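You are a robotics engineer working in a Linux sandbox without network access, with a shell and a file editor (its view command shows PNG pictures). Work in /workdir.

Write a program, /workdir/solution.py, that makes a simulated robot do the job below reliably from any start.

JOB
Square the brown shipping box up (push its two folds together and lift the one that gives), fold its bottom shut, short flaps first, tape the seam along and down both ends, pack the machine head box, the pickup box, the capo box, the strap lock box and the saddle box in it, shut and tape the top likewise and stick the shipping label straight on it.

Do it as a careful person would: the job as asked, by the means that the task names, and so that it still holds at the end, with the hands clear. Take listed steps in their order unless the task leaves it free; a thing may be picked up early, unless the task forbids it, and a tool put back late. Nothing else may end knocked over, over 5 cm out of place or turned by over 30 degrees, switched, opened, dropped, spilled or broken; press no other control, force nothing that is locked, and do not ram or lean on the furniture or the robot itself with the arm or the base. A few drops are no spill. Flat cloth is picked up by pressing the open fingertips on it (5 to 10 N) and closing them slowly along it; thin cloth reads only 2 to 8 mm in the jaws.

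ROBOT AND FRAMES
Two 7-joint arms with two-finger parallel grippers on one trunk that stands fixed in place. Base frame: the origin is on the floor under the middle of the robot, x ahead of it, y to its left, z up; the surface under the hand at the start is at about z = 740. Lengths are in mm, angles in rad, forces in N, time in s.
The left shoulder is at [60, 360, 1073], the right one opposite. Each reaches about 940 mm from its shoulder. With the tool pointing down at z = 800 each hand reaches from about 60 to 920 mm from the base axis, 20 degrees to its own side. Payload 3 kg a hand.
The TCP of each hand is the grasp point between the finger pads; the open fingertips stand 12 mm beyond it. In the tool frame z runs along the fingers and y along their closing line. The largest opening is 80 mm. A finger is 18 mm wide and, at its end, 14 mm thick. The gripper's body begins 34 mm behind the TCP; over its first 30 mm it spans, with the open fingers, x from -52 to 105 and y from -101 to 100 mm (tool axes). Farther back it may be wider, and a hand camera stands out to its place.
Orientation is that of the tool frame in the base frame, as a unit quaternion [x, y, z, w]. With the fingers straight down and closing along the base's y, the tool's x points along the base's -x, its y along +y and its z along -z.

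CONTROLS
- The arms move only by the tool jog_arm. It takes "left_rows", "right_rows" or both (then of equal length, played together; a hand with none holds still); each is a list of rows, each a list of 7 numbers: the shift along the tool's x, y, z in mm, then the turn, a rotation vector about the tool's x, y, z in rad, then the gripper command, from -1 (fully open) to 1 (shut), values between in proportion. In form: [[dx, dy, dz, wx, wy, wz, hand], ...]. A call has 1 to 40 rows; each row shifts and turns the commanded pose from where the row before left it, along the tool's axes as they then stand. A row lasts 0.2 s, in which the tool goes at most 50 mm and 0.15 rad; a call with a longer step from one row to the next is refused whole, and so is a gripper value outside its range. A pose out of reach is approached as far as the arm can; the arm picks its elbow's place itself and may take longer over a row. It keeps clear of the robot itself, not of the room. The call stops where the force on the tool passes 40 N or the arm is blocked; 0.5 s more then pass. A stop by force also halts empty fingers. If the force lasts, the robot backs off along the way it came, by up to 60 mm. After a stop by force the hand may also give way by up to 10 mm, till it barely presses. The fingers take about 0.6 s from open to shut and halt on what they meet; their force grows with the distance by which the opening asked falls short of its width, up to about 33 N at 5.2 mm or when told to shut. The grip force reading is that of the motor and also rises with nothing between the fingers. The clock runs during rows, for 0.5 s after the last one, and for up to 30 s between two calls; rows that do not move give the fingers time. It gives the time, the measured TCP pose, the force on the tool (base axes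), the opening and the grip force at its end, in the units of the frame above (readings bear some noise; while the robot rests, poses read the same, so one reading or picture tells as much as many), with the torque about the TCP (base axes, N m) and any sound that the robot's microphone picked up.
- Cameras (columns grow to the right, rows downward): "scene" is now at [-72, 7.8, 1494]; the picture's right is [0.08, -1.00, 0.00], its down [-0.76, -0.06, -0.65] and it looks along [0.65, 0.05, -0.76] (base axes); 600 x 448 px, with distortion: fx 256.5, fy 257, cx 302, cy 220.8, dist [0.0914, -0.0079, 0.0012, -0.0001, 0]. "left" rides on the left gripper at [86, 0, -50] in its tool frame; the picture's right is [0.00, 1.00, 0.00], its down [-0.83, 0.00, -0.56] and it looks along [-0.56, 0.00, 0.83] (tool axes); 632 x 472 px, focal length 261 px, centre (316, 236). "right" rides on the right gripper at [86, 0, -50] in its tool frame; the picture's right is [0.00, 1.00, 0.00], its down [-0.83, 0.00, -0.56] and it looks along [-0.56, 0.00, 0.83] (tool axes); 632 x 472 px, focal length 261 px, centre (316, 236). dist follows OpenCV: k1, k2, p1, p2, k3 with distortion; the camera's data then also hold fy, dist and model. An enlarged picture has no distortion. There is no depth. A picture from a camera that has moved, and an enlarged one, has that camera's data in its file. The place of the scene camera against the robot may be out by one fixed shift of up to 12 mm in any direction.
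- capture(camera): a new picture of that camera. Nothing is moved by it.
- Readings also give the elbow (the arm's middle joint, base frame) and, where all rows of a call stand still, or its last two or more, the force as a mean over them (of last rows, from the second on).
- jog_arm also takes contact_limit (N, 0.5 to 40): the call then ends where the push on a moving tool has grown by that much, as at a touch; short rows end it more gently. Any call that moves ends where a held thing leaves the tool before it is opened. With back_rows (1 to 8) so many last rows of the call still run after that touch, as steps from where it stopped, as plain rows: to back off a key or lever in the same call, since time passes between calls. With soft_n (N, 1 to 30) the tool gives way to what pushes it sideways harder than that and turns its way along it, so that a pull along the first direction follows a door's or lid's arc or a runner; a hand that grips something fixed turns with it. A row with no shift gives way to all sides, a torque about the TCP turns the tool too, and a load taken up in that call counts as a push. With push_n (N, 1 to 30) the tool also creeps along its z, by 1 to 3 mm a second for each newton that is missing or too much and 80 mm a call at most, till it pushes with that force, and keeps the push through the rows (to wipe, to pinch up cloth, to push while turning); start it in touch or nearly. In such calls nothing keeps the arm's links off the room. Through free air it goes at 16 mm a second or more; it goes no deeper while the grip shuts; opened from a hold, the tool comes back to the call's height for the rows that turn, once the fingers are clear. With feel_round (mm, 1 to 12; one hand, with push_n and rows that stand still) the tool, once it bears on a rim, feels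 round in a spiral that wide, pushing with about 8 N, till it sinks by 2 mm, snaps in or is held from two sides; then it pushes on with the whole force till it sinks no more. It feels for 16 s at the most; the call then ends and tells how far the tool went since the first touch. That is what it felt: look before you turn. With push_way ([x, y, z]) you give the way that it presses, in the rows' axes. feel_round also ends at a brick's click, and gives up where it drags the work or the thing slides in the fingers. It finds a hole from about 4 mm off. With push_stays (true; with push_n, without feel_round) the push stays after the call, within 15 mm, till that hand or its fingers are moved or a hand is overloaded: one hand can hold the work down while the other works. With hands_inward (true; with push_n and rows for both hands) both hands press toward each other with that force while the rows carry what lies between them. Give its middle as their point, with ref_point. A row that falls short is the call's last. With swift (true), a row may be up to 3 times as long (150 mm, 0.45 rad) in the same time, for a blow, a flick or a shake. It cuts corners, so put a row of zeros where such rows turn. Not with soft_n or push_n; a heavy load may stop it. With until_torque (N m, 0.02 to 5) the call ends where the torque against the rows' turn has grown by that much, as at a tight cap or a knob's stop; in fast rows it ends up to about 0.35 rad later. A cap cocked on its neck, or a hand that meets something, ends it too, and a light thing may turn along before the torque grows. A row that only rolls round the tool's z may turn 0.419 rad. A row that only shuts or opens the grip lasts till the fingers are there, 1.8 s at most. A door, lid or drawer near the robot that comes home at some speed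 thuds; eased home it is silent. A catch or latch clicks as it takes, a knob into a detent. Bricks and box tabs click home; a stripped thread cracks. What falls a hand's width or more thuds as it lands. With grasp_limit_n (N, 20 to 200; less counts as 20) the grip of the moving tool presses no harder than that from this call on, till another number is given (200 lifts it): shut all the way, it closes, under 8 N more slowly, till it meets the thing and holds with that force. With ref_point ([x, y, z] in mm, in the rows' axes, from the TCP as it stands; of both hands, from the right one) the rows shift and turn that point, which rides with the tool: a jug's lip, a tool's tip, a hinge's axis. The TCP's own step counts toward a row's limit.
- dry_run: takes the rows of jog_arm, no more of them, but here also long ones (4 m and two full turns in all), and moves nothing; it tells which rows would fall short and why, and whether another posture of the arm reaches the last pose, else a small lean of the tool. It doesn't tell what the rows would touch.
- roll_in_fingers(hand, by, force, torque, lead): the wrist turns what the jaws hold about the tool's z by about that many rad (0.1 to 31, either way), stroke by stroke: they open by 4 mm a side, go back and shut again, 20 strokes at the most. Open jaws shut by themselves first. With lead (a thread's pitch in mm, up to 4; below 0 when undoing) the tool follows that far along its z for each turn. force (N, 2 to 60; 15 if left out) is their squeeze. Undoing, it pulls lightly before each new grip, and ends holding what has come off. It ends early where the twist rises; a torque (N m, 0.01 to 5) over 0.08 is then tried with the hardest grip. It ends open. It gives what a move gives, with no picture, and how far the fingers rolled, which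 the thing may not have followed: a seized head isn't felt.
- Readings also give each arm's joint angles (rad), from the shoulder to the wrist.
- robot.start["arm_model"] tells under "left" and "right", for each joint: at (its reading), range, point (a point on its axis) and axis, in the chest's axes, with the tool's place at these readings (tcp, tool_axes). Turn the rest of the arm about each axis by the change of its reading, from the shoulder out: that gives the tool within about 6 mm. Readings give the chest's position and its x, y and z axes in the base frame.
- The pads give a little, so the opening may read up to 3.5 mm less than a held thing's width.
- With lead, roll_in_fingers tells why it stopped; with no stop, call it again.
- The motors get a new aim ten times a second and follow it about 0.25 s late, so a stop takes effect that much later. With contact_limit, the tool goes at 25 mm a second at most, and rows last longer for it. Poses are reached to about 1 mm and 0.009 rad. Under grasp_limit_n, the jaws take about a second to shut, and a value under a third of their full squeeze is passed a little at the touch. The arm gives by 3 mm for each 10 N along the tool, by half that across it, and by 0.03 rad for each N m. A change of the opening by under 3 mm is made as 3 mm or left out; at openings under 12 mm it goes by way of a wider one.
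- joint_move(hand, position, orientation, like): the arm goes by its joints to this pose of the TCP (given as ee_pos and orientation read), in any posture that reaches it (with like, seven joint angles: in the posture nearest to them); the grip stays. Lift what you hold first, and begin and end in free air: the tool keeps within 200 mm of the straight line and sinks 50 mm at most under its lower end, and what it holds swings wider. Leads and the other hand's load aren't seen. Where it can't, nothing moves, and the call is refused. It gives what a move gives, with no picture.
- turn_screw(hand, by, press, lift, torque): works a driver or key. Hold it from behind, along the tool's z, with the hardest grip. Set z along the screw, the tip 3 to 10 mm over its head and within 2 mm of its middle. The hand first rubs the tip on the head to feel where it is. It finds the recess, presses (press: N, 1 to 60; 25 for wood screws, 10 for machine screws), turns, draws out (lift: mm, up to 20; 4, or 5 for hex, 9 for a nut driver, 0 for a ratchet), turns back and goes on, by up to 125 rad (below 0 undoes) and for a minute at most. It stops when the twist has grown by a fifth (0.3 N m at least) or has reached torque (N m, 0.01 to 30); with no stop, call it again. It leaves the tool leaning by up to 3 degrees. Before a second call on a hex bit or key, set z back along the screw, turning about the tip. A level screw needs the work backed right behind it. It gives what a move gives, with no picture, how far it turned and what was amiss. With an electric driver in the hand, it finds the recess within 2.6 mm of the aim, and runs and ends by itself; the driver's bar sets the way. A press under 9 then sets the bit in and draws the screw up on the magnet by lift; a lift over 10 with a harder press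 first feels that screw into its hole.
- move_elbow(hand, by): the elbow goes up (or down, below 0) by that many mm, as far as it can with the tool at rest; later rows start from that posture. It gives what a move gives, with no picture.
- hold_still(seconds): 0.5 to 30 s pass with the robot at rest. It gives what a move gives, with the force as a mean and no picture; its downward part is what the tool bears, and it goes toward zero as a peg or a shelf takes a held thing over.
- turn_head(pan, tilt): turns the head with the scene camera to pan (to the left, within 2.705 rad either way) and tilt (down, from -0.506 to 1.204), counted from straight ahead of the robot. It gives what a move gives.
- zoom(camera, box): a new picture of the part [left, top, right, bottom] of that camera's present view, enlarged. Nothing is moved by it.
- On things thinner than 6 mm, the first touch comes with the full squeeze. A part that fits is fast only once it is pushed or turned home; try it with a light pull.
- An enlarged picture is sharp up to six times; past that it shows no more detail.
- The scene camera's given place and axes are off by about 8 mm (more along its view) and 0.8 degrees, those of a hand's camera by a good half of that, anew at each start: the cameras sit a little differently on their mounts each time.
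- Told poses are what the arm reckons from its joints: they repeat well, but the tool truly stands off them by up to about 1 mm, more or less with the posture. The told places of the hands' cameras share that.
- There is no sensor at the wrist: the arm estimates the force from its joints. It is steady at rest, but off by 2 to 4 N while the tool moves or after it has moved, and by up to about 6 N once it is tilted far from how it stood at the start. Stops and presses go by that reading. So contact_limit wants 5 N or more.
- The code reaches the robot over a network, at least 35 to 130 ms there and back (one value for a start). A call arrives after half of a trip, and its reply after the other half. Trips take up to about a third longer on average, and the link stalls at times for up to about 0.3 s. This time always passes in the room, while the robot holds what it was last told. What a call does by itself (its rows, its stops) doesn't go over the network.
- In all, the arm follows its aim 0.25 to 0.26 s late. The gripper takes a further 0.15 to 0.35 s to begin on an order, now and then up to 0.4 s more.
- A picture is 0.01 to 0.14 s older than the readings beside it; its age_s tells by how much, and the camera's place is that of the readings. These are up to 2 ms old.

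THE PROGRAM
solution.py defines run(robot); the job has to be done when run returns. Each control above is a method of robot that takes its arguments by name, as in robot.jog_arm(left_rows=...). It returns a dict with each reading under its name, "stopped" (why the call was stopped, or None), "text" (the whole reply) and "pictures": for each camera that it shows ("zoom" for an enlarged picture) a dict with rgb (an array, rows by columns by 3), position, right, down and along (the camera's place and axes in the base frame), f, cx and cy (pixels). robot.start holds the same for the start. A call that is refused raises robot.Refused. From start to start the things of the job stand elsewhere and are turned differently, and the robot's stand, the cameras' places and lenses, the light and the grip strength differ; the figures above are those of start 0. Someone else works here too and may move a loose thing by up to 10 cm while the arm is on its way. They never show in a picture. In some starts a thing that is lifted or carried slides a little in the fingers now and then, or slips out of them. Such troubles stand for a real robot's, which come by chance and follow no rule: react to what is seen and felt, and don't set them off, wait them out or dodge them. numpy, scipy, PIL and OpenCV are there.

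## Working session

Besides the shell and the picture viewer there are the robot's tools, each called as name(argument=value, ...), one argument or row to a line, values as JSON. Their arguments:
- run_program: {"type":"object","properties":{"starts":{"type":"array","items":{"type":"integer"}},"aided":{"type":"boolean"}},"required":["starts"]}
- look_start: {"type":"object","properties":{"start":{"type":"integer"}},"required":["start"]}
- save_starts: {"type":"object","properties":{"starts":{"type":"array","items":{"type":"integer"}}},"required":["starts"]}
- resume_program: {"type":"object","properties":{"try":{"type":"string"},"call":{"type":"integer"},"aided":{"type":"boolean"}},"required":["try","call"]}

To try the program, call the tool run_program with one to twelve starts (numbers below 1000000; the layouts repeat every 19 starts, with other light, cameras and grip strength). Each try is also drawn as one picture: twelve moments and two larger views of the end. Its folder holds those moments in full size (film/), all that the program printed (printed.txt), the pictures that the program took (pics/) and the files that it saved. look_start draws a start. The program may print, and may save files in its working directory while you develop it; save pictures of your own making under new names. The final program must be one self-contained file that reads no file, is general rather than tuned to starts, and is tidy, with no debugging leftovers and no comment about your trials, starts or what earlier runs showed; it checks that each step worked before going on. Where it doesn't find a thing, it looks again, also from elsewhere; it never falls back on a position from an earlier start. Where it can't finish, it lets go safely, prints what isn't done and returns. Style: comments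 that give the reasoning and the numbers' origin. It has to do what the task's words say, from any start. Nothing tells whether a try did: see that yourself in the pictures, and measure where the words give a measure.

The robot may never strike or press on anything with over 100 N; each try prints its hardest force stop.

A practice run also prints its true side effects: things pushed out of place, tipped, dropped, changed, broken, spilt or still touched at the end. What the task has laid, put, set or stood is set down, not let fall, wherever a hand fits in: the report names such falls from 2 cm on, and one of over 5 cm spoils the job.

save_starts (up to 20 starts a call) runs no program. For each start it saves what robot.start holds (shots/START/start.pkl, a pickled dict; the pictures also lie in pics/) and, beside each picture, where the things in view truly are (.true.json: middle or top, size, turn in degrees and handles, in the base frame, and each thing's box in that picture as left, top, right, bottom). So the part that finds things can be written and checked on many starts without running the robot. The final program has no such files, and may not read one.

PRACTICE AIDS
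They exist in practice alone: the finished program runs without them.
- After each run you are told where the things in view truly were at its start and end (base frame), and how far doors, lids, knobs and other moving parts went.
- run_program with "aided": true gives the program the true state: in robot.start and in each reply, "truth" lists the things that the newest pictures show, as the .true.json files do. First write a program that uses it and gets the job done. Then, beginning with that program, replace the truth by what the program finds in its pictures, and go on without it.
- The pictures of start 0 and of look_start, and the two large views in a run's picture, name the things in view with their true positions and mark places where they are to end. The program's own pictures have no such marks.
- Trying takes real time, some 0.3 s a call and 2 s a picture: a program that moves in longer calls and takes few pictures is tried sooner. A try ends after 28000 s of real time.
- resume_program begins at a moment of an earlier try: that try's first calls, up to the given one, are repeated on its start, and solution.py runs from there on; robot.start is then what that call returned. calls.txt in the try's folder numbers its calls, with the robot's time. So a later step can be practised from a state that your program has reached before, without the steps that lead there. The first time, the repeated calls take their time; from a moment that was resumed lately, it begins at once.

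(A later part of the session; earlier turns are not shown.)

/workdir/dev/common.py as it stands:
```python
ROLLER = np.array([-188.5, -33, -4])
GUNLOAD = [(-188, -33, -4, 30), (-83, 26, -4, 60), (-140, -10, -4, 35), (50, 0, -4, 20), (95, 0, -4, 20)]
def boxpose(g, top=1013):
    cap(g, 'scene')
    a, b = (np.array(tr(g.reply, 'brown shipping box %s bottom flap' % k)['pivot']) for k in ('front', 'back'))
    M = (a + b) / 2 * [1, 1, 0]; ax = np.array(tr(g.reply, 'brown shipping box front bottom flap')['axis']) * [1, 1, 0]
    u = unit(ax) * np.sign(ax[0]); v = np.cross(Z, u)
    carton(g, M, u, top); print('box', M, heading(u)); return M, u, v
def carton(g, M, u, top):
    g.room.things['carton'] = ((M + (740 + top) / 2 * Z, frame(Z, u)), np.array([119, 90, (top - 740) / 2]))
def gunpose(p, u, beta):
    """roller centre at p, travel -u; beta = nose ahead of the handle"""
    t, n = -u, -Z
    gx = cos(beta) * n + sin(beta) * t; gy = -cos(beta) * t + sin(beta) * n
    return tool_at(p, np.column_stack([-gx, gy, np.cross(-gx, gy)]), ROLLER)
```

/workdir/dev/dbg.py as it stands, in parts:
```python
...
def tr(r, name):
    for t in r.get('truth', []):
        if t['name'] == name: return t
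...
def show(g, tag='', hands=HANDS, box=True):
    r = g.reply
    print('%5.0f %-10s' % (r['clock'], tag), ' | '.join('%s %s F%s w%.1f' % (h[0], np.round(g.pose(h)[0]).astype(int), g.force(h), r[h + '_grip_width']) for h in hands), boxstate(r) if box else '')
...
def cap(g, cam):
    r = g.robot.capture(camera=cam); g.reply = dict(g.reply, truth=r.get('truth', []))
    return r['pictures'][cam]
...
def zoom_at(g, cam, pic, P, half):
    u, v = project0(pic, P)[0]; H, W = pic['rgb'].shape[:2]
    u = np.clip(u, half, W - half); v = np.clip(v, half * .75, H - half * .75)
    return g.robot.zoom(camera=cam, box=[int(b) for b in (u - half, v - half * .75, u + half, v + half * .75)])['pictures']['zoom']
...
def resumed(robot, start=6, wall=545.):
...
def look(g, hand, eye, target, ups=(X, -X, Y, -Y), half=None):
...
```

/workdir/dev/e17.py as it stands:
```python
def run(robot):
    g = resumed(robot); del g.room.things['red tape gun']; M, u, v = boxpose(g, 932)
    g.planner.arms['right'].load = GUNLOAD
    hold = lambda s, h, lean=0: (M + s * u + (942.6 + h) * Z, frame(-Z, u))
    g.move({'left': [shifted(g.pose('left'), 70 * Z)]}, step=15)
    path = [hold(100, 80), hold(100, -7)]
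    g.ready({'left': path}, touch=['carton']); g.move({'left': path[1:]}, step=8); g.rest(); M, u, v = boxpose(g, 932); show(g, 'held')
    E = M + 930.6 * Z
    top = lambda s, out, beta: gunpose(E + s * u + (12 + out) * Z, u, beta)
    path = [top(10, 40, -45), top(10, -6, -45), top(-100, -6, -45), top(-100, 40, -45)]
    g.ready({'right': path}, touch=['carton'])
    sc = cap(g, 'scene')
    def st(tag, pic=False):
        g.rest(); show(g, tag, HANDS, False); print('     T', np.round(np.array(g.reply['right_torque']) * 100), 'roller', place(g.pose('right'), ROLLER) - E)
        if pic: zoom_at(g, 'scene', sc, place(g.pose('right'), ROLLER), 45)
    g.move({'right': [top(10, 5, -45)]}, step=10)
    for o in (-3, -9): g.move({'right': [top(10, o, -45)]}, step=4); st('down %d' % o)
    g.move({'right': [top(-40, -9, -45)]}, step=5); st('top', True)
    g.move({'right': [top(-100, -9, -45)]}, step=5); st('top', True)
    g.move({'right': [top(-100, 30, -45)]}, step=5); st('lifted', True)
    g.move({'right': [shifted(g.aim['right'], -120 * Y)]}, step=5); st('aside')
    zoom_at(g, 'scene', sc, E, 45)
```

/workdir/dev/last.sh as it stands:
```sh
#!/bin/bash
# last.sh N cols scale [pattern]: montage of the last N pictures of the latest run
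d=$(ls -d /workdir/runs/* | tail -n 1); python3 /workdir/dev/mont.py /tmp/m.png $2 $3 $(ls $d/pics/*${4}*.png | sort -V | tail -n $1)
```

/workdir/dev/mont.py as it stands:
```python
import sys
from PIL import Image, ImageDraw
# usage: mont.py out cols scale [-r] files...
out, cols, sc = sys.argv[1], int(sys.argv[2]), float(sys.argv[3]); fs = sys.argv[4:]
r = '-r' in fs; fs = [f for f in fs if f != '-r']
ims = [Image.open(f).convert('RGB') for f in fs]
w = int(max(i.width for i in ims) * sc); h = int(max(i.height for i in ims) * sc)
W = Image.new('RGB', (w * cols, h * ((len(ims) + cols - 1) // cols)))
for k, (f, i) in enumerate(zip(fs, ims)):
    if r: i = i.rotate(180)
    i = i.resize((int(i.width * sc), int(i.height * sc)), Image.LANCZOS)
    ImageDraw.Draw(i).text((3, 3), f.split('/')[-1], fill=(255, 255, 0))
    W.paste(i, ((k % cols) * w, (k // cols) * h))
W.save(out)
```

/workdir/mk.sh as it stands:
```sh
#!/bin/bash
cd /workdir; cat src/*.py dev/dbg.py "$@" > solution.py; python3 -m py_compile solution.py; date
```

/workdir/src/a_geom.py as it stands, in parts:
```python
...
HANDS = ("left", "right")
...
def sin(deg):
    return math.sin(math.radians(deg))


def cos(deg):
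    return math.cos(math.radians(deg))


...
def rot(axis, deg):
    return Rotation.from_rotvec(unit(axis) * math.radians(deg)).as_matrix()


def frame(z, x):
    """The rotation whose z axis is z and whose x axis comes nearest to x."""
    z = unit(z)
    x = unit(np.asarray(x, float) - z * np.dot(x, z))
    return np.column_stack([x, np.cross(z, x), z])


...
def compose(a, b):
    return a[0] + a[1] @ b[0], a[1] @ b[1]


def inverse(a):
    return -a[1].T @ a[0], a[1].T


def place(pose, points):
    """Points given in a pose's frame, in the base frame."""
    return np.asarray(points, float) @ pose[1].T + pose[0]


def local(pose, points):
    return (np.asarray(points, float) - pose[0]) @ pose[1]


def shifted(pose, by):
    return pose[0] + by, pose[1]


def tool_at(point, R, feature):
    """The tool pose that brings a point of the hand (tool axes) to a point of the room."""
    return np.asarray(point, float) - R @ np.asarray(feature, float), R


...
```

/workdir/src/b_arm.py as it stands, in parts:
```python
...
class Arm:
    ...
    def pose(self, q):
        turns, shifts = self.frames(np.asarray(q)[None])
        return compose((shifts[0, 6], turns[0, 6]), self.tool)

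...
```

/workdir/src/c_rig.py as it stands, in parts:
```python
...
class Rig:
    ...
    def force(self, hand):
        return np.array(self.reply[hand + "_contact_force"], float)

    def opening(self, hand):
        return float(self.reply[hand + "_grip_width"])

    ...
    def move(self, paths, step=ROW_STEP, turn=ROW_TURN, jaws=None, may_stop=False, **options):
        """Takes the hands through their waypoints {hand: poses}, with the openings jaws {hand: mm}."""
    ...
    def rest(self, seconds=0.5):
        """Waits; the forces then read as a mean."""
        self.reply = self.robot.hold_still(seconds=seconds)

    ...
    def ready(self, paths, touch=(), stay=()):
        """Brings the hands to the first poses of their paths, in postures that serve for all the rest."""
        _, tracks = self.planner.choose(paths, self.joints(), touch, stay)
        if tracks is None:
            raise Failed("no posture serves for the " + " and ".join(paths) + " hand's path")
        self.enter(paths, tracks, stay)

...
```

View /tmp/m.png

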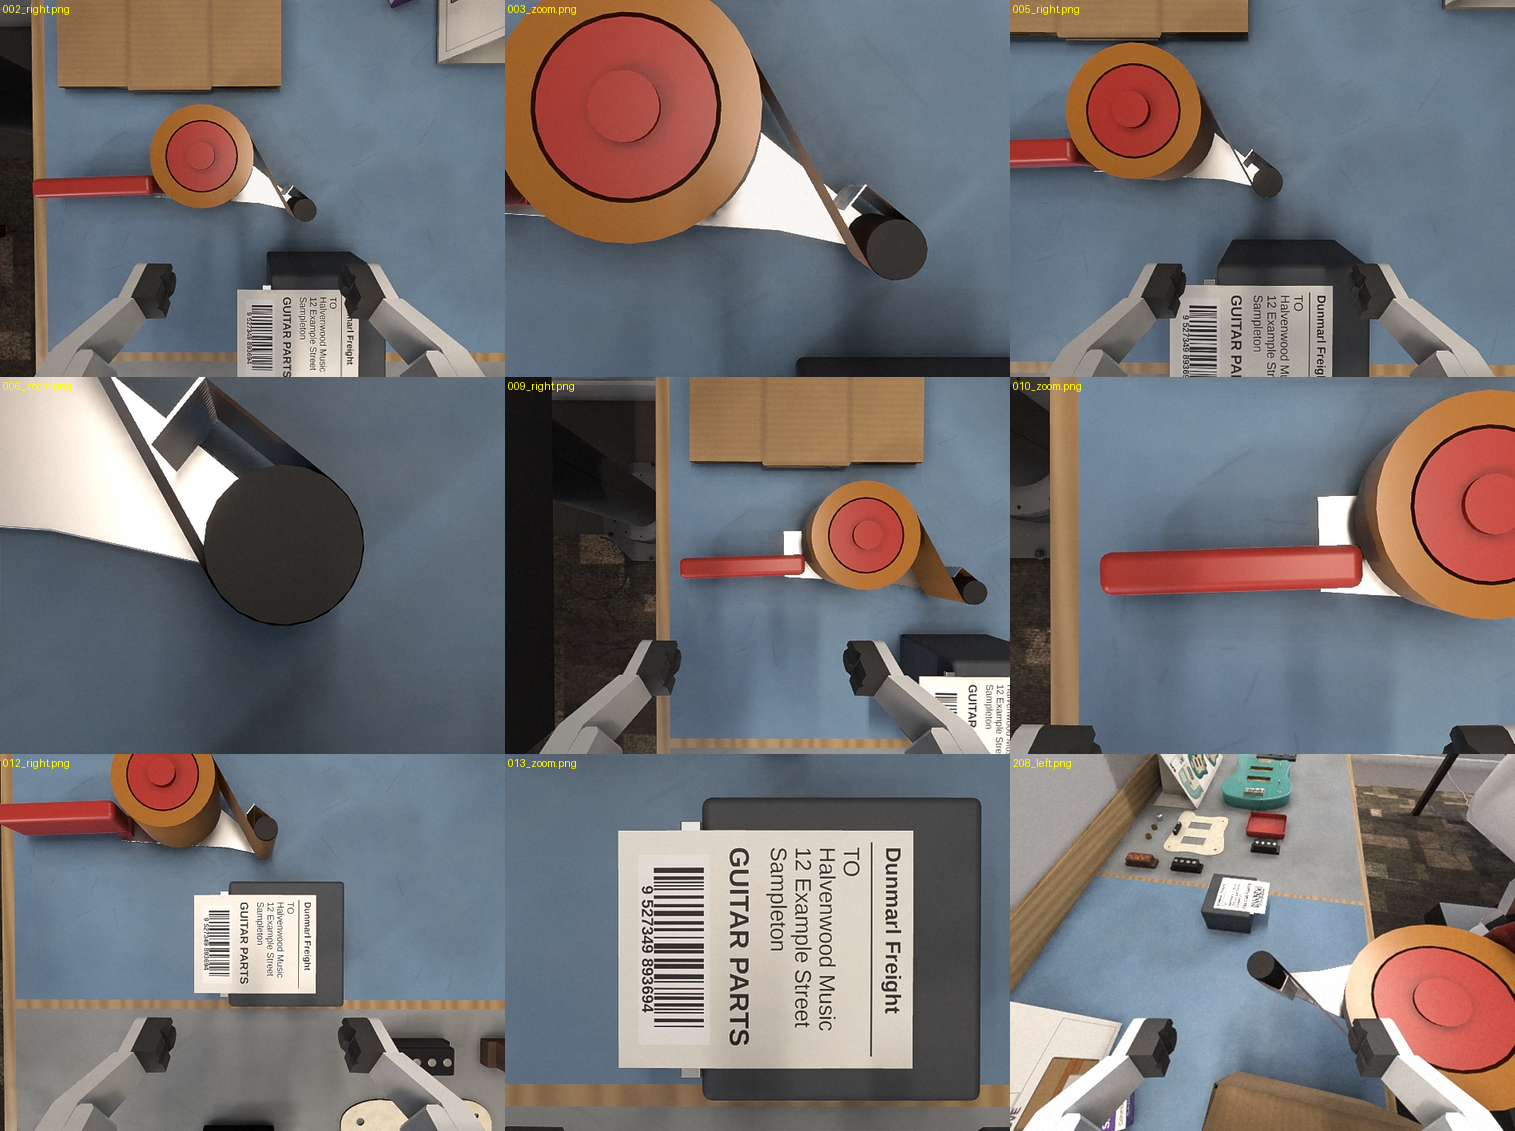

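```bash
cd /workdir; python3 - <<'E'
s=open('dev/e17.py').read()
a=s.index("    hold = lambda"); b=s.index("    sc = cap")
s=s[:a]+'''    hold = lambda s, h, lean=20: tool_at(M + s * u + (930.6 + h) * Z, frame(-sin(lean) * u - cos(lean) * Z, u), [9, 0, 12])
    E = M + 930.6 * Z
    top = lambda s, out, beta: gunpose(E + s * u + (12 + out) * Z, u, beta)
    g.move({'left': [shifted(g.pose('left'), 90 * Z)]}, step=15); carton(g, M, u, 985)
    paths = {'left': [hold(105, 80)] + [hold(105, -7)] * 4, 'right': [top(-10, 80, -45), top(-10, 80, -45), top(-10, -6, -45), top(-100, -6, -45), top(-100, 40, -45)]}
    g.ready(paths, touch=['carton']); g.move({'left': [hold(105, -7)]}, step=8); g.rest(); M, u, v = boxpose(g, 932); show(g, 'held')
    E = M + 930.6 * Z
'''+s[b:].replace('top(10,','top(-10,').replace('top(-40','top(-55')
open('dev/e17.py','w').write(s)
E
./mk.sh dev/common.py dev/e17.py
```

```text
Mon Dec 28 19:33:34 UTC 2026
```

resume_program(
  try="028_start6",
  call=155,
  aided=true,
)

```text
start 6: the program ran to its end; ended at 293 s after 29 calls; force stops 0; side effects: post carton back bottom is still touched; post carton front bottom is still touched; post gun is still touched; picture: runs/036_start6/film.png
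truly, at the start (base frame, mm): brown shipping box middle [535.0, 171.0, 742.0], turned -90.0 degrees; machine head box middle [726.0, 376.0, 759.0], turned -90.0 degrees; brown shipping box inside top [490.0, 171.0, 829.0], turned -90.0 degrees; pickup box middle [411.0, 440.0, 758.0], turned -83.0 degrees; capo box middle [594.0, 447.0, 754.0], turned -87.0 degrees; strap lock box middle [798.0, 248.0, 755.0], turned -62.0 degrees; saddle box middle [821.0, 36.0, 752.0], turned -68.0 degrees; shipping label middle [680.0, -380.0, 815.0], turned -90.0 degrees; brown shipping box back wall middle [535.0, -1.0, 752.0], turned to 178.0 degrees (shut 90.0, open 0.0); red tape gun middle [548.0, -216.0, 769.0], turned 2.0 degrees; brown shipping box back bottom flap middle [441.0, -1.0, 752.0], turned to 0.0 degrees (shut 90.0, open 0.0); brown shipping box back top flap middle [629.0, -1.0, 752.0], turned to 0.0 degrees (shut 90.0, open 0.0); brown shipping box left bottom flap middle [445.0, 200.0, 749.0], turned to 0.0 degrees (shut 90.0, open 0.0); brown shipping box front bottom flap middle [441.0, 171.0, 742.0], turned to 0.0 degrees (shut 90.0, open 0.0); brown shipping box left wall middle [535.0, 200.0, 749.0], turned to 2.0 degrees (shut 90.0, open 0.0); brown shipping box front top flap middle [629.0, 171.0, 742.0], turned to 0.0 degrees (shut 90.0, open 0.0)
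truly, at the end (base frame, mm): brown shipping box middle [519.0, -27.0, 878.0], turned -3.0 degrees; machine head box middle [726.0, 376.0, 759.0], turned -90.0 degrees; brown shipping box inside top [524.0, 61.0, 922.0], turned -3.0 degrees; pickup box middle [411.0, 440.0, 758.0], turned -83.0 degrees; capo box middle [594.0, 447.0, 754.0], turned -87.0 degrees; strap lock box middle [798.0, 248.0, 755.0], turned -62.0 degrees; saddle box middle [821.0, 36.0, 752.0], turned -68.0 degrees; brown shipping box right bottom flap middle [597.0, 57.0, 924.0], turned to 89.7 degrees (shut 90.0, open 0.0); brown shipping box right wall middle [641.0, 55.0, 877.0], turned to 89.9 degrees (shut 90.0, open 0.0); red tape gun middle [363.0, -34.0, 1106.0], turned 22.0 degrees; brown shipping box front bottom flap middle [522.0, 17.0, 928.0], turned to 90.0 degrees (shut 90.0, open 0.0); brown shipping box back bottom flap middle [527.0, 105.0, 928.0], turned to 90.0 degrees (shut 90.0, open 0.0); brown shipping box back wall middle [529.0, 149.0, 878.0], turned to 90.1 degrees (shut 90.0, open 0.0); brown shipping box right top flap middle [640.0, 55.0, 787.0], turned to 0.6 degrees (shut 90.0, open 0.0); brown shipping box left bottom flap middle [451.0, 65.0, 925.0], turned to 89.7 degrees (shut 90.0, open 0.0); brown shipping box front top flap middle [519.0, -26.0, 783.0], turned to 1.1 degrees (shut 90.0, open 0.0)
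truly, parts that move: brown shipping box back wall turns from 90 (shut) to 0 (open) degrees: 178 at the start, 89.8 to 178 on the way, 90.1 at the end; brown shipping box back bottom flap turns from 90 (shut) to 0 (open) degrees: 0 at the start, 0 to 90.3 on the way, 90 at the end; brown shipping box back top flap turns from 90 (shut) to 0 (open) degrees: 0 at the start, 0 to 0 on the way, 0 at the end; brown shipping box left bottom flap turns from 90 (shut) to 0 (open) degrees: 0 at the start, 0 to 90 on the way, 89.7 at the end; brown shipping box front bottom flap turns from 90 (shut) to 0 (open) degrees: 0 at the start, 0 to 90.3 on the way, 90 at the end; brown shipping box left wall turns from 90 (shut) to 0 (open) degrees: 2 at the start, 2 to 90.2 on the way, 89.9 at the end; brown shipping box front top flap turns from 90 (shut) to 0 (open) degrees: 0 at the start, 0 to 1.2 on the way, 1.1 at the end; brown shipping box right bottom flap turns from 90 (shut) to 0 (open) degrees: 89.7 at the start, 87.4 to 90 on the way, 89.7 at the end
box [524.   58.5   0. ] -4.004172940709388
   posture off by 0.11
box [524.   61.5   0. ] -2.8624052261117474
  270 held       l [625  51 944] F[-1.5  2.2 12.8] w78.9 | r [ 404   71 1179] F[-1.3 -0.7 -3.9] w22.1 BOX [519.0, -26.0, 878.0] y-3.0 t90 bbf:90 fbf:90 lbf:89.7 rbf:89.7 rw:89.9
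  274 down -3    l [625  51 944] F[-1.8  1.9 12.2] w78.9 | r [ 404   72 1097] F[-1.3 -1.4  1.1] w21.8 
     T [ 5. -3. -2.] roller [-8.4  2.7 11.2]
  276 down -9    l [625  51 944] F[-1.3  1.6 11.6] w78.9 | r [ 404   72 1093] F[ 0.1 -1.3  7. ] w22.1 
     T [ 18. -60.   9.] roller [-5.5  3.4  9.7]
  280 top        l [625  51 944] F[-1.4  1.3 11.7] w78.9 | r [ 360   74 1093] F[ 1.6 -1.8  5.5] w22.1 
     T [ 32. -73.   8.] roller [-49.1   4.7   9.2]
  283 top        l [625  51 944] F[-1.6  1.2 11.9] w78.9 | r [ 316   76 1092] F[ 0.9 -1.4  4.1] w22.1 
     T [ 41. -79. -10.] roller [-92.9   6.7   9.2]
  287 lifted     l [625  51 944] F[-1.6  1.1 12.2] w78.9 | r [ 315   76 1128] F[ 0.5 -1.5 -4.7] w22.1 
     T [ 9. 31.  0.] roller [-99.3   5.8  41.5]
  293 aside      l [625  51 944] F[-1.4  1.7 12.1] w78.9 | r [ 316  -44 1128] F[ 0.1 -0.6 -4. ] w22.1 
     T [-1. 40.  7.] roller [ -98.2 -114.4   41.5]
```

```bash
cd /workdir; dev/last.sh 4 4 0.6 zoom
```

```text
(no output)
```

View /tmp/m.png

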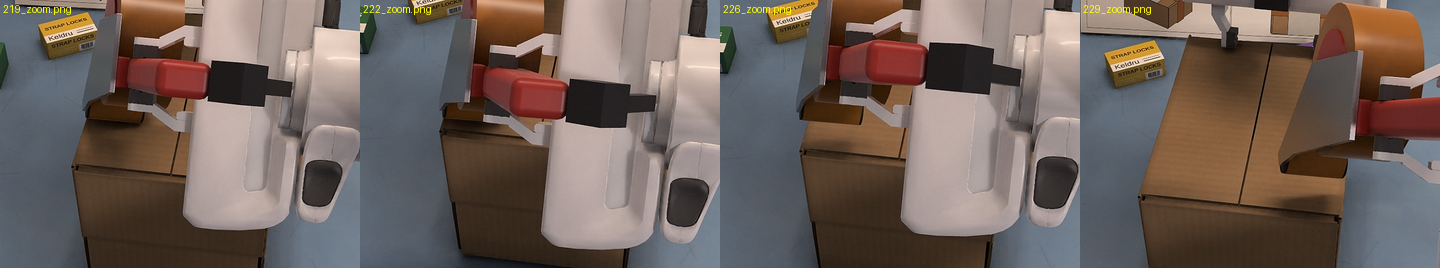

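```bash
cd /workdir
cat >> dev/common.py <<'E'
GRIP = {'pose': None}
def set_grip(g, x, z, pitch, flip=False):
    """tool pose in the gun frame (origin at roller centre)"""
    R = rot(Y, -pitch) @ frame(-Z, X if flip else -X)
    GRIP['pose'] = (np.array([x - 141.5, 33., z - 769.]), R)
    inv = inverse(GRIP['pose'])
    g.planner.arms['right'].load = [(*place(inv, np.array(c) - [141.5, -50.5, 0]), r) for c, r in (((141.5, -50.5, 0), 30), ((36, 8.5, 0), 62), ((95, -25, 0), 38), ((-95, -17.5, 0), 20), ((-140, -17.5, 0), 20))]
    return inv[0]
def gunpose(p, u, beta):
    t, n = -u, -Z
    gx = cos(beta) * n + sin(beta) * t; gy = -cos(beta) * t + sin(beta) * n
    return compose((np.asarray(p, float), np.column_stack([gx, gy, np.cross(gx, gy)])), GRIP['pose'])
E
cat > dev/e15.py <<'E'
def run(robot):
    g = resumed(robot); del g.room.things['red tape gun']; M, u, v = boxpose(g, 932)
    t = tr(g.reply, 'red tape gun'); print(t)
    RO = set_grip(g, -47, 765, 20.5); print(RO, place(g.pose('right'), RO))
    hold = lambda s, h, lean=30: tool_at(M + s * u + (930.6 + h) * Z, frame(sin(lean) * u - cos(lean) * Z, -u), [9, 0, 12])
    g.move({'left': [shifted(g.pose('left'), 70 * Z)]}, step=15)
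    path = [hold(-90, 80), hold(-90, -7)]
    g.ready({'left': path}, touch=['carton']); g.move({'left': path[1:]}, step=8); g.rest(); M, u, v = boxpose(g, 932); show(g, 'held')
    E = M + 118.6 * u + 930.6 * Z
    wall = lambda d, out, beta=20: gunpose(E + (12 + out) * u - d * Z, u, beta)
    corner = lambda a, out, beta=20: gunpose(E + (12 + out) * (cos(a) * u + sin(a) * Z), u, beta)
    top = lambda s, out, beta=20: gunpose(E - s * u + (12 + out) * Z, u, beta)
    path = [wall(55, 20), wall(55, -6), wall(0, -6), top(10, -4), top(110, -4, 10)]
    g.ready({'right': path}, touch=['carton'])
    sc = cap(g, 'scene')
    def st(tag, pic=False):
        g.rest(); show(g, tag, HANDS, False); print('     T', np.round(np.array(g.reply['right_torque']) * 100), 'roller', place(g.pose('right'), RO) - E)
        if pic: zoom_at(g, 'scene', sc, place(g.pose('right'), RO), 45)
    for o in (2, -4, -9): g.move({'right': [wall(55, o)]}, step=4); st('wall %d' % o)
    g.move({'right': [wall(5, -9)]}, step=5); st('up')
    g.move({'right': [corner(a, np.interp(a, [0, 60, 90], [-9, -2, -3])) for a in range(0, 91, 15)]}, step=5); st('corner')
    g.move({'right': [top(15, -4)]}, step=5); st('top')
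    g.move({'right': [top(55, -4)]}, step=5); st('top')
    g.move({'right': [top(110, -4, 10)]}, step=5); st('top')
    g.move({'left': [hold(-90, 60)]}, step=10); g.rest(2); cap(g, 'scene'); show(g, 'free')
    g.move({'left': [shifted(hold(-90, 90), 200 * Y)]})
    zoom_at(g, 'scene', sc, E, 45)
    look(g, 'left', E + 170 * v + 70 * u + 100 * Z, E - 20 * Z, half=110)
E
./mk.sh dev/common.py dev/e15.py
```

```text
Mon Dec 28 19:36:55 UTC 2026
```

resume_program(
  try="028_start6",
  call=155,
  aided=true,
)

```text
start 6: the program ran to its end; ended at 300 s after 34 calls; force stops 0; side effects: post carton left is still touched; post gun is still touched; picture: runs/037_start6/film.png
truly, at the start (base frame, mm): brown shipping box middle [535.0, 171.0, 742.0], turned -90.0 degrees; machine head box middle [726.0, 376.0, 759.0], turned -90.0 degrees; brown shipping box inside top [490.0, 171.0, 829.0], turned -90.0 degrees; pickup box middle [411.0, 440.0, 758.0], turned -83.0 degrees; capo box middle [594.0, 447.0, 754.0], turned -87.0 degrees; strap lock box middle [798.0, 248.0, 755.0], turned -62.0 degrees; saddle box middle [821.0, 36.0, 752.0], turned -68.0 degrees; shipping label middle [680.0, -380.0, 815.0], turned -90.0 degrees; brown shipping box back wall middle [535.0, -1.0, 752.0], turned to 178.0 degrees (shut 90.0, open 0.0); red tape gun middle [548.0, -216.0, 769.0], turned 2.0 degrees; brown shipping box back bottom flap middle [441.0, -1.0, 752.0], turned to 0.0 degrees (shut 90.0, open 0.0); brown shipping box back top flap middle [629.0, -1.0, 752.0], turned to 0.0 degrees (shut 90.0, open 0.0); brown shipping box left bottom flap middle [445.0, 200.0, 749.0], turned to 0.0 degrees (shut 90.0, open 0.0); brown shipping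 box front bottom flap middle [441.0, 171.0, 742.0], turned to 0.0 degrees (shut 90.0, open 0.0); brown shipping box left wall middle [535.0, 200.0, 749.0], turned to 2.0 degrees (shut 90.0, open 0.0); brown shipping box front top flap middle [629.0, 171.0, 742.0], turned to 0.0 degrees (shut 90.0, open 0.0)
truly, at the end (base frame, mm): brown shipping box middle [241.0, 32.0, 827.0], turned 0.0 degrees; machine head box middle [726.0, 376.0, 759.0], turned -90.0 degrees; brown shipping box inside top [211.0, 120.0, 859.0], turned 0.0 degrees; pickup box middle [411.0, 440.0, 758.0], turned -83.0 degrees; capo box middle [594.0, 447.0, 754.0], turned -87.0 degrees; strap lock box middle [798.0, 248.0, 755.0], turned -62.0 degrees; saddle box middle [821.0, 36.0, 752.0], turned -68.0 degrees; shipping label middle [680.0, -380.0, 815.0], turned -90.0 degrees; red tape gun middle [605.0, 50.0, 1058.0], turned -150.0 degrees; brown shipping box right top flap middle [388.0, 119.0, 841.0], turned to 0.6 degrees (shut 90.0, open 0.0); shipping box leaflet middle [969.0, 130.0, 873.0], turned -90.0 degrees; brown shipping box right wall middle [326.0, 120.0, 907.0], turned to 90.1 degrees (shut 90.0, open 0.0); brown shipping box right bottom flap middle [262.0, 119.0, 911.0], turned to 89.7 degrees (shut 90.0, open 0.0); brown shipping box front top flap middle [307.0, 32.0, 758.0], turned to 0.8 degrees (shut 90.0, open 0.0); brown shipping box back wall middle [241.0, 208.0, 826.0], turned to 89.9 degrees (shut 90.0, open 0.0)
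truly, parts that move: brown shipping box back wall turns from 90 (shut) to 0 (open) degrees: 178 at the start, 89.8 to 178 on the way, 89.9 at the end; brown shipping box back bottom flap turns from 90 (shut) to 0 (open) degrees: 0 at the start, 0 to 90.3 on the way, 89.2 at the end; brown shipping box back top flap turns from 90 (shut) to 0 (open) degrees: 0 at the start, 0 to 0 on the way, 0 at the end; brown shipping box left bottom flap turns from 90 (shut) to 0 (open) degrees: 0 at the start, 0 to 90 on the way, 89.7 at the end; brown shipping box front bottom flap turns from 90 (shut) to 0 (open) degrees: 0 at the start, 0 to 90.3 on the way, 89.2 at the end; brown shipping box left wall turns from 90 (shut) to 0 (open) degrees: 2 at the start, 2 to 90.2 on the way, 90.1 at the end; brown shipping box front top flap turns from 90 (shut) to 0 (open) degrees: 0 at the start, 0 to 1.3 on the way, 0.8 at the end; brown shipping box right bottom flap turns from 90 (shut) to 0 (open) degrees: 89.7 at the start, 87.4 to 90 on the way, 89.7 at the end
box [524.   58.5   0. ] -4.004172940709388
{'name': 'red tape gun', 'centre': [547.0, -217.0, 1002.0], 'size': [307.0, 125.0, 58.0], 'yaw': 2.0, 'tilt': 18, 'foot_top_z': [926.0, 1079.0], 'handles': [[459.0, -237.0, 1032.0]]}
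[-178.   -33.    62.3] [ 678.4 -262.7  951.4]
box [524.   61.5   0. ] -3.4336303624505224
  258 held       l [436  64 945] F[ 0.3 -2.1 15.7] w77.5 | r [ 501 -236 1015] F[-0.3  0.7 -4.3] w22.1 BOX [519.0, -26.0, 877.0] y-3.0 t90 bbf:90.2 fbf:90.2 lbf:89.9 lw:89.9 rbf:89.9 rw:89.9
  267 wall 2     l [436  64 945] F[-0.2 -1.6 15.7] w77.9 | r [ 751   52 1041] F[ 0.7 -1.2 -2.1] w22.1 
     T [ 3. -2.  5.] roller [ 13.4  -1.2 -55.2]
  269 wall -4    l [436  64 945] F[-0.2 -1.4 15.9] w77.9 | r [ 747   51 1041] F[ 2.4 -1.2 -2.6] w22.1 
     T [ -8. -68. -17.] roller [ 12.6  -1.8 -56.9]
  271 wall -9    l [436  64 945] F[-0.4 -1.6 15.8] w77.9 | r [ 743   51 1042] F[ 5.1 -1.3 -2.2] w22.1 
     T [  9. -74.   1.] roller [ 10.1  -1.6 -57.5]
   NOTE #16 jog_arm ['heard: rip, rip']
  275 up         l [436  64 945] F[-0.5 -1.3 16. ] w77.9 | r [ 743   52 1091] F[ 3.  -1.4 -3.9] w22.4 
     T [  8. -58. -13.] roller [ 8.5 -1.  -7. ]
   NOTE #18 jog_arm ['heard: rip']
  278 corner     l [436  64 945] F[-0.4 -1.5 15.7] w77.9 | r [ 739   52 1106] F[ 4.4 -0.5  0.4] w22.1 
     T [ -6. -33. -12.] roller [ 3.8 -0.2  8.7]
  280 top        l [435  64 945] F[-0.5 -1.6 15.6] w77.9 | r [ 728   51 1111] F[12.5 -0.8 11.1] w22.4 
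     T [ 16. -97. -27.] roller [-2.5  0.2 11.2]
  284 top        l [434  64 944] F[-4.1 -1.9 16.6] w77.9 | r [ 685   55 1103] F[ 6.5 -1.2 -2.9] w29.0 
     T [  -1. -102.   11.] roller [-46.7   1.9   3.7]
  289 top        l [434  63 944] F[-3.6 -1.3 16.7] w77.9 | r [ 601   60 1123] F[ 7.  -2.3  7. ] w36.0 
     T [  -5. -162.    8.] roller [-97.    3.5   9.4]
   NOTE #26 jog_arm ['heard: snap']
  293 free       l [ 435   67 1006] F[ 0.4 -1.9 -1.1] w79.2 | r [ 598   62 1118] F[-0.3 -1.3 -3.1] w22.1 BOX [241.0, 32.0, 826.0] y0.0 t90 bbf:89.2 fbf:89.2 lbf:89.7 rbf:89.7 rw:90.1
```

```bash
cd /workdir; ls runs/037_start6/film; python3 dev/mont.py /tmp/m.png 2 0.9 $(ls runs/037_start6/pics/*.png | sort -V | tail -n 4)
```

```text
00_250s.png
01_250s.png
02_250s.png
03_250s.png
04_258s.png
05_263s.png
06_263s.png
07_278s.png
08_293s.png
09_293s.png
10_293s.png
11_300s.png
```

View /workdir/runs/037_start6/film.png

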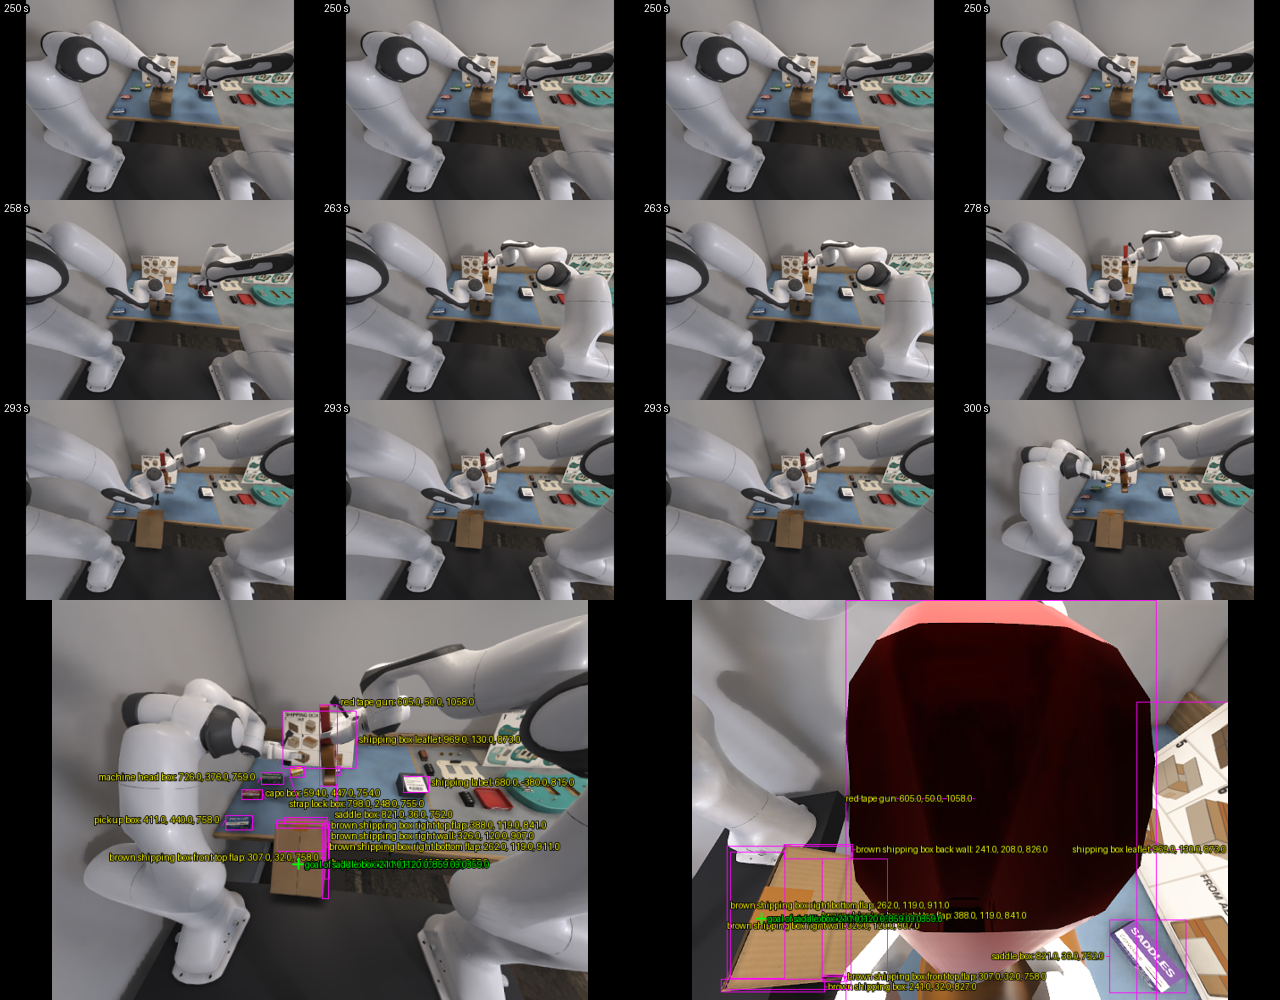

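View /tmp/m.png

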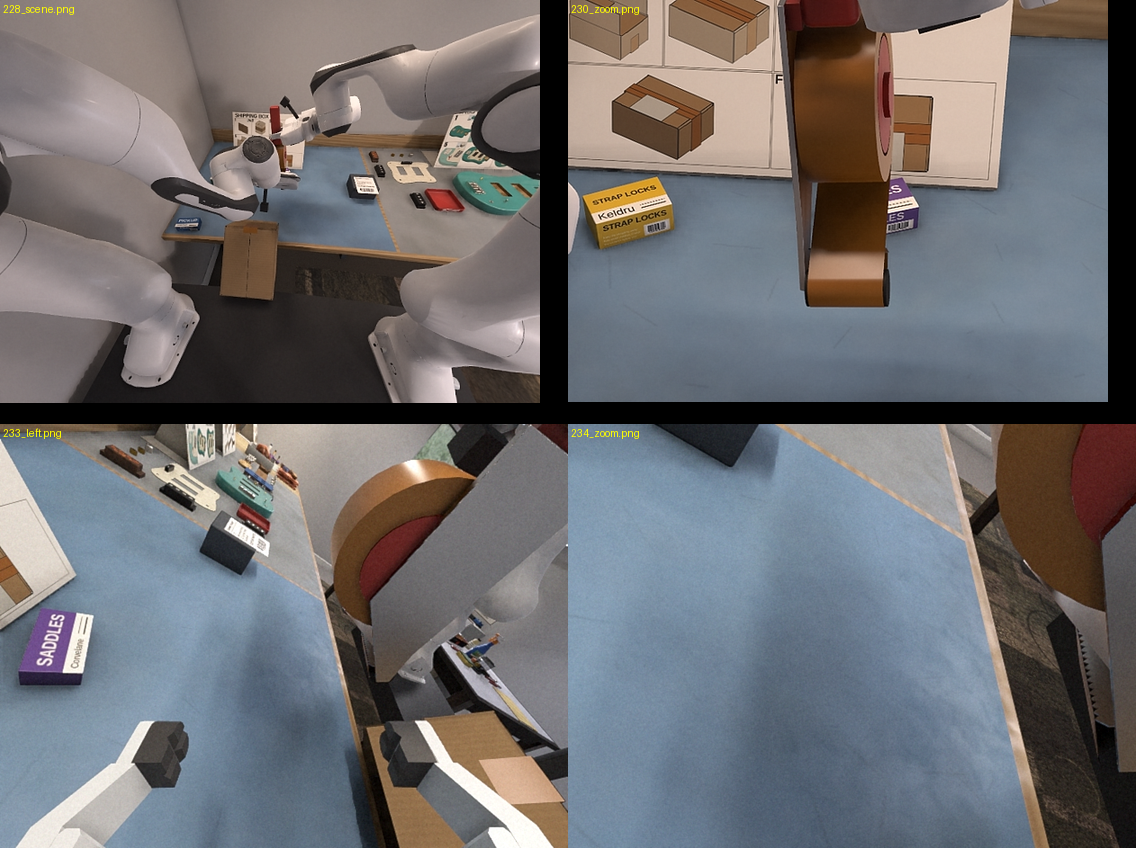

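```bash
cd /workdir; tail -n 32 runs/037_start6/calls.txt | tr '\n' ';'
```

```text
158 253.7 s joint_move;159 257.0 s jog_arm;160 258.1 s hold_still;161 258.1 s capture;162 260.6 s joint_move;163 263.4 s joint_move;164 263.4 s capture;165 265.8 s jog_arm;166 266.9 s hold_still;167 267.8 s jog_arm;168 268.9 s hold_still;169 269.9 s jog_arm;170 270.9 s hold_still;171 273.5 s jog_arm;172 274.6 s hold_still;173 276.7 s jog_arm;174 277.8 s hold_still;175 279.1 s jog_arm;176 280.2 s hold_still;177 282.4 s jog_arm;178 283.5 s hold_still;179 287.7 s jog_arm;180 288.7 s hold_still;181 290.7 s jog_arm;182 293.3 s hold_still;183 293.3 s capture;184 294.9 s jog_arm;185 295.0 s zoom;186 297.4 s joint_move;187 299.6 s joint_move;188 299.6 s capture;189 299.7 s zoom;
```

```bash
cd /workdir; cat > dev/e18.py <<'E'
def run(robot):
    g = resumed(robot); del g.room.things['red tape gun']; M, u, v = boxpose(g, 932)
    RO = set_grip(g, -47, 765, 19)
    E = M + 118.6 * u + 930.6 * Z
    wall = lambda d, out, beta=20: gunpose(E + (12 + out) * u - d * Z, u, beta)
    corner = lambda a, out, beta=20: gunpose(E + (12 + out) * (cos(a) * u + sin(a) * Z), u, beta)
    top = lambda s, out, beta=20: gunpose(E - s * u + (12 + out) * Z, u, beta)
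    def st(tag, pic=False):
        g.rest(); r = g.reply; x = ''
        if pic:
            cap(g, 'scene'); t = tr(g.reply, 'brown shipping box right wall'); k = tr(g.reply, 'red tape gun')
            x = '%s gun %s' % (t and t['centre'], k and local(g.pose('right'), k['centre']))
        print('%-10s L%s R%s w%.1f T%s roller %s' % (tag, g.force('left'), g.force('right') + [0, 1.2, 3.6], g.opening('right'), np.round(np.array(r['right_torque']) * 100), place(g.pose('right'), RO) - E), x)
    st('start', True)
    for d in (45, 30, 15, 5): g.move({'right': [wall(d, -7)]}, step=5); st('up %d' % d, d in (30, 5))
    for a, o in ((20, -3), (45, 2), (70, 4), (90, 4)): g.move({'right': [corner(a, o, 20 - a / 6)]}, step=5); st('corner %d' % a, a == 90)
    for s, o, b in ((8, 2, 0), (15, -2, -5), (30, -4, -10), (45, -4, -10)): g.move({'right': [top(s, o, b)]}, step=5); st('top %d' % s, s > 20)
    sc = cap(g, 'scene'); zoom_at(g, 'scene', sc, E, 45)
E
./mk.sh dev/common.py dev/e18.py
```

```text
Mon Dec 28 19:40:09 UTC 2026
```

resume_program(
  try="037_start6",
  call=170,
  aided=true,
)

```text
start 6: the program ran to its end; ended at 302 s after 34 calls; force stops 0; side effects: post carton back bottom is still touched; post carton front bottom is still touched; post gun is still touched; picture: runs/038_start6/film.png
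truly, at the start (base frame, mm): brown shipping box middle [535.0, 171.0, 742.0], turned -90.0 degrees; machine head box middle [726.0, 376.0, 759.0], turned -90.0 degrees; brown shipping box inside top [490.0, 171.0, 829.0], turned -90.0 degrees; pickup box middle [411.0, 440.0, 758.0], turned -83.0 degrees; capo box middle [594.0, 447.0, 754.0], turned -87.0 degrees; strap lock box middle [798.0, 248.0, 755.0], turned -62.0 degrees; saddle box middle [821.0, 36.0, 752.0], turned -68.0 degrees; shipping label middle [680.0, -380.0, 815.0], turned -90.0 degrees; brown shipping box back wall middle [535.0, -1.0, 752.0], turned to 178.0 degrees (shut 90.0, open 0.0); red tape gun middle [548.0, -216.0, 769.0], turned 2.0 degrees; brown shipping box back bottom flap middle [441.0, -1.0, 752.0], turned to 0.0 degrees (shut 90.0, open 0.0); brown shipping box back top flap middle [629.0, -1.0, 752.0], turned to 0.0 degrees (shut 90.0, open 0.0); brown shipping box left bottom flap middle [445.0, 200.0, 749.0], turned to 0.0 degrees (shut 90.0, open 0.0); brown shipping box front bottom flap middle [441.0, 171.0, 742.0], turned to 0.0 degrees (shut 90.0, open 0.0); brown shipping box left wall middle [535.0, 200.0, 749.0], turned to 2.0 degrees (shut 90.0, open 0.0); brown shipping box front top flap middle [629.0, 171.0, 742.0], turned to 0.0 degrees (shut 90.0, open 0.0)
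truly, at the end (base frame, mm): brown shipping box middle [519.0, -26.0, 877.0], turned -3.0 degrees; machine head box middle [726.0, 376.0, 759.0], turned -90.0 degrees; brown shipping box inside top [524.0, 61.0, 922.0], turned -3.0 degrees; pickup box middle [411.0, 440.0, 758.0], turned -83.0 degrees; saddle box middle [821.0, 36.0, 752.0], turned -68.0 degrees; shipping label middle [680.0, -380.0, 815.0], turned -90.0 degrees; brown shipping box left bottom flap middle [451.0, 66.0, 924.0], turned to 90.0 degrees (shut 90.0, open 0.0); brown shipping box left wall middle [407.0, 68.0, 877.0], turned to 89.9 degrees (shut 90.0, open 0.0); red tape gun middle [623.0, 56.0, 1089.0], turned -10.0 degrees; brown shipping box front bottom flap middle [521.0, 17.0, 928.0], turned to 90.3 degrees (shut 90.0, open 0.0); brown shipping box back bottom flap middle [526.0, 105.0, 928.0], turned to 90.3 degrees (shut 90.0, open 0.0); brown shipping box back wall middle [529.0, 149.0, 877.0], turned to 90.1 degrees (shut 90.0, open 0.0); brown shipping box left top flap middle [406.0, 68.0, 787.0], turned to -1.0 degrees (shut 90.0, open 0.0); brown shipping box right bottom flap middle [597.0, 57.0, 924.0], turned to 90.0 degrees (shut 90.0, open 0.0); brown shipping box right wall middle [641.0, 55.0, 877.0], turned to 89.9 degrees (shut 90.0, open 0.0); brown shipping box right top flap middle [640.0, 55.0, 787.0], turned to 0.6 degrees (shut 90.0, open 0.0)
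truly, parts that move: brown shipping box back wall turns from 90 (shut) to 0 (open) degrees: 178 at the start, 89.8 to 178 on the way, 90.1 at the end; brown shipping box back bottom flap turns from 90 (shut) to 0 (open) degrees: 0 at the start, 0 to 90.3 on the way, 90.3 at the end; brown shipping box back top flap turns from 90 (shut) to 0 (open) degrees: 0 at the start, 0 to 0 on the way, 0 at the end; brown shipping box left bottom flap turns from 90 (shut) to 0 (open) degrees: 0 at the start, 0 to 90 on the way, 90 at the end; brown shipping box front bottom flap turns from 90 (shut) to 0 (open) degrees: 0 at the start, 0 to 90.3 on the way, 90.3 at the end; brown shipping box left wall turns from 90 (shut) to 0 (open) degrees: 2 at the start, 2 to 90.2 on the way, 89.9 at the end; brown shipping box front top flap turns from 90 (shut) to 0 (open) degrees: 0 at the start, 0 to 0.9 on the way, 0.9 at the end; brown shipping box right bottom flap turns from 90 (shut) to 0 (open) degrees: 89.7 at the start, 87.4 to 90 on the way, 90 at the end
box [524.   61.5   0. ] -3.4336303624505224
start      L[-0.6 -1.3 15.9] R[ 5.1 -0.1  1.4] w22.1 T[  9. -74.   1.] roller [  9.5  -6.9 -57.2] [641.0, 55.0, 877.0] gun [-48.   18.6  12.1]
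   NOTE #4 jog_arm ['heard: rip']
up 45      L[-0.6 -1.5 16. ] R[ 4.9 -0.5  0.1] w22.4 T[  1. -74.  -7.] roller [  5.7  -0.9 -46.4] 
   NOTE #6 jog_arm ['heard: rip']
up 30      L[-0.4 -0.6 16.9] R[ 4.8 -0.2  1. ] w22.4 T[-13. -56.  -4.] roller [  5.4  -0.6 -30.4] [641.0, 55.0, 878.0] gun [-47.5  18.9  11.7]
up 15      L[-0.8 -1.  17.2] R[5.2 0.4 0.5] w22.8 T[-11. -56.   2.] roller [  5.   -0.  -15.5] 
   NOTE #11 jog_arm ['heard: rip']
up 5       L[-1.1 -0.9 17.1] R[ 4.9  0.1 -0.4] w22.8 T[  2. -57.  -4.] roller [ 5.  -0.9 -5.8] [640.0, 55.0, 878.0] gun [-47.2  19.7  11.8]
corner 20  L[ 0.  -1.1 16.7] R[2.1 0.2 2. ] w22.4 T[ 10. -31.  -9.] roller [5.  0.7 4.4] 
corner 45  L[ 0.4 -1.3 16.5] R[0.5 1.  0.8] w22.1 T[-4.  7. 10.] roller [ 4.4  0.8 11.3] 
corner 70  L[ 0.3 -1.2 16.5] R[ 0.6 -0.5  0.8] w22.1 T[ 1. 13. 10.] roller [ 0.5  2.  16.2] 
corner 90  L[ 0.5 -1.4 16.5] R[0.5 0.1 1. ] w22.1 T[-9. 15. -3.] roller [-4.3  1.3 17.8] [641.0, 55.0, 877.0] gun [-49.4  17.   11.6]
top 8      L[ 0.6 -1.3 16.6] R[1.  0.9 0.6] w22.1 T[ 3. 18. -1.] roller [-12.6   1.8  15.5] 
   NOTE #25 jog_arm ['heard: rip']
top 15     L[ 0.8 -1.5 16. ] R[ 2.4 -0.4  8.8] w22.1 T[25. 20. 17.] roller [-19.6   1.9  14.5] 
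   NOTE #27 jog_arm ['heard: rip']
top 30     L[ 0.9 -1.4 16.1] R[ 2.4  0.3 12.6] w22.1 T[ 4. -1.  6.] roller [-32.6   3.8  14.4] [641.0, 55.0, 877.0] gun [-49.7  17.6  11.7]
   NOTE #30 jog_arm ['heard: rip']
top 45     L[ 0.9 -1.4 16.1] R[ 1.4  0.6 11.9] w22.1 T[ 9. -2. -5.] roller [-47.4   4.2  14.4] [641.0, 55.0, 877.0] gun [-49.4  17.5  12.4]
```

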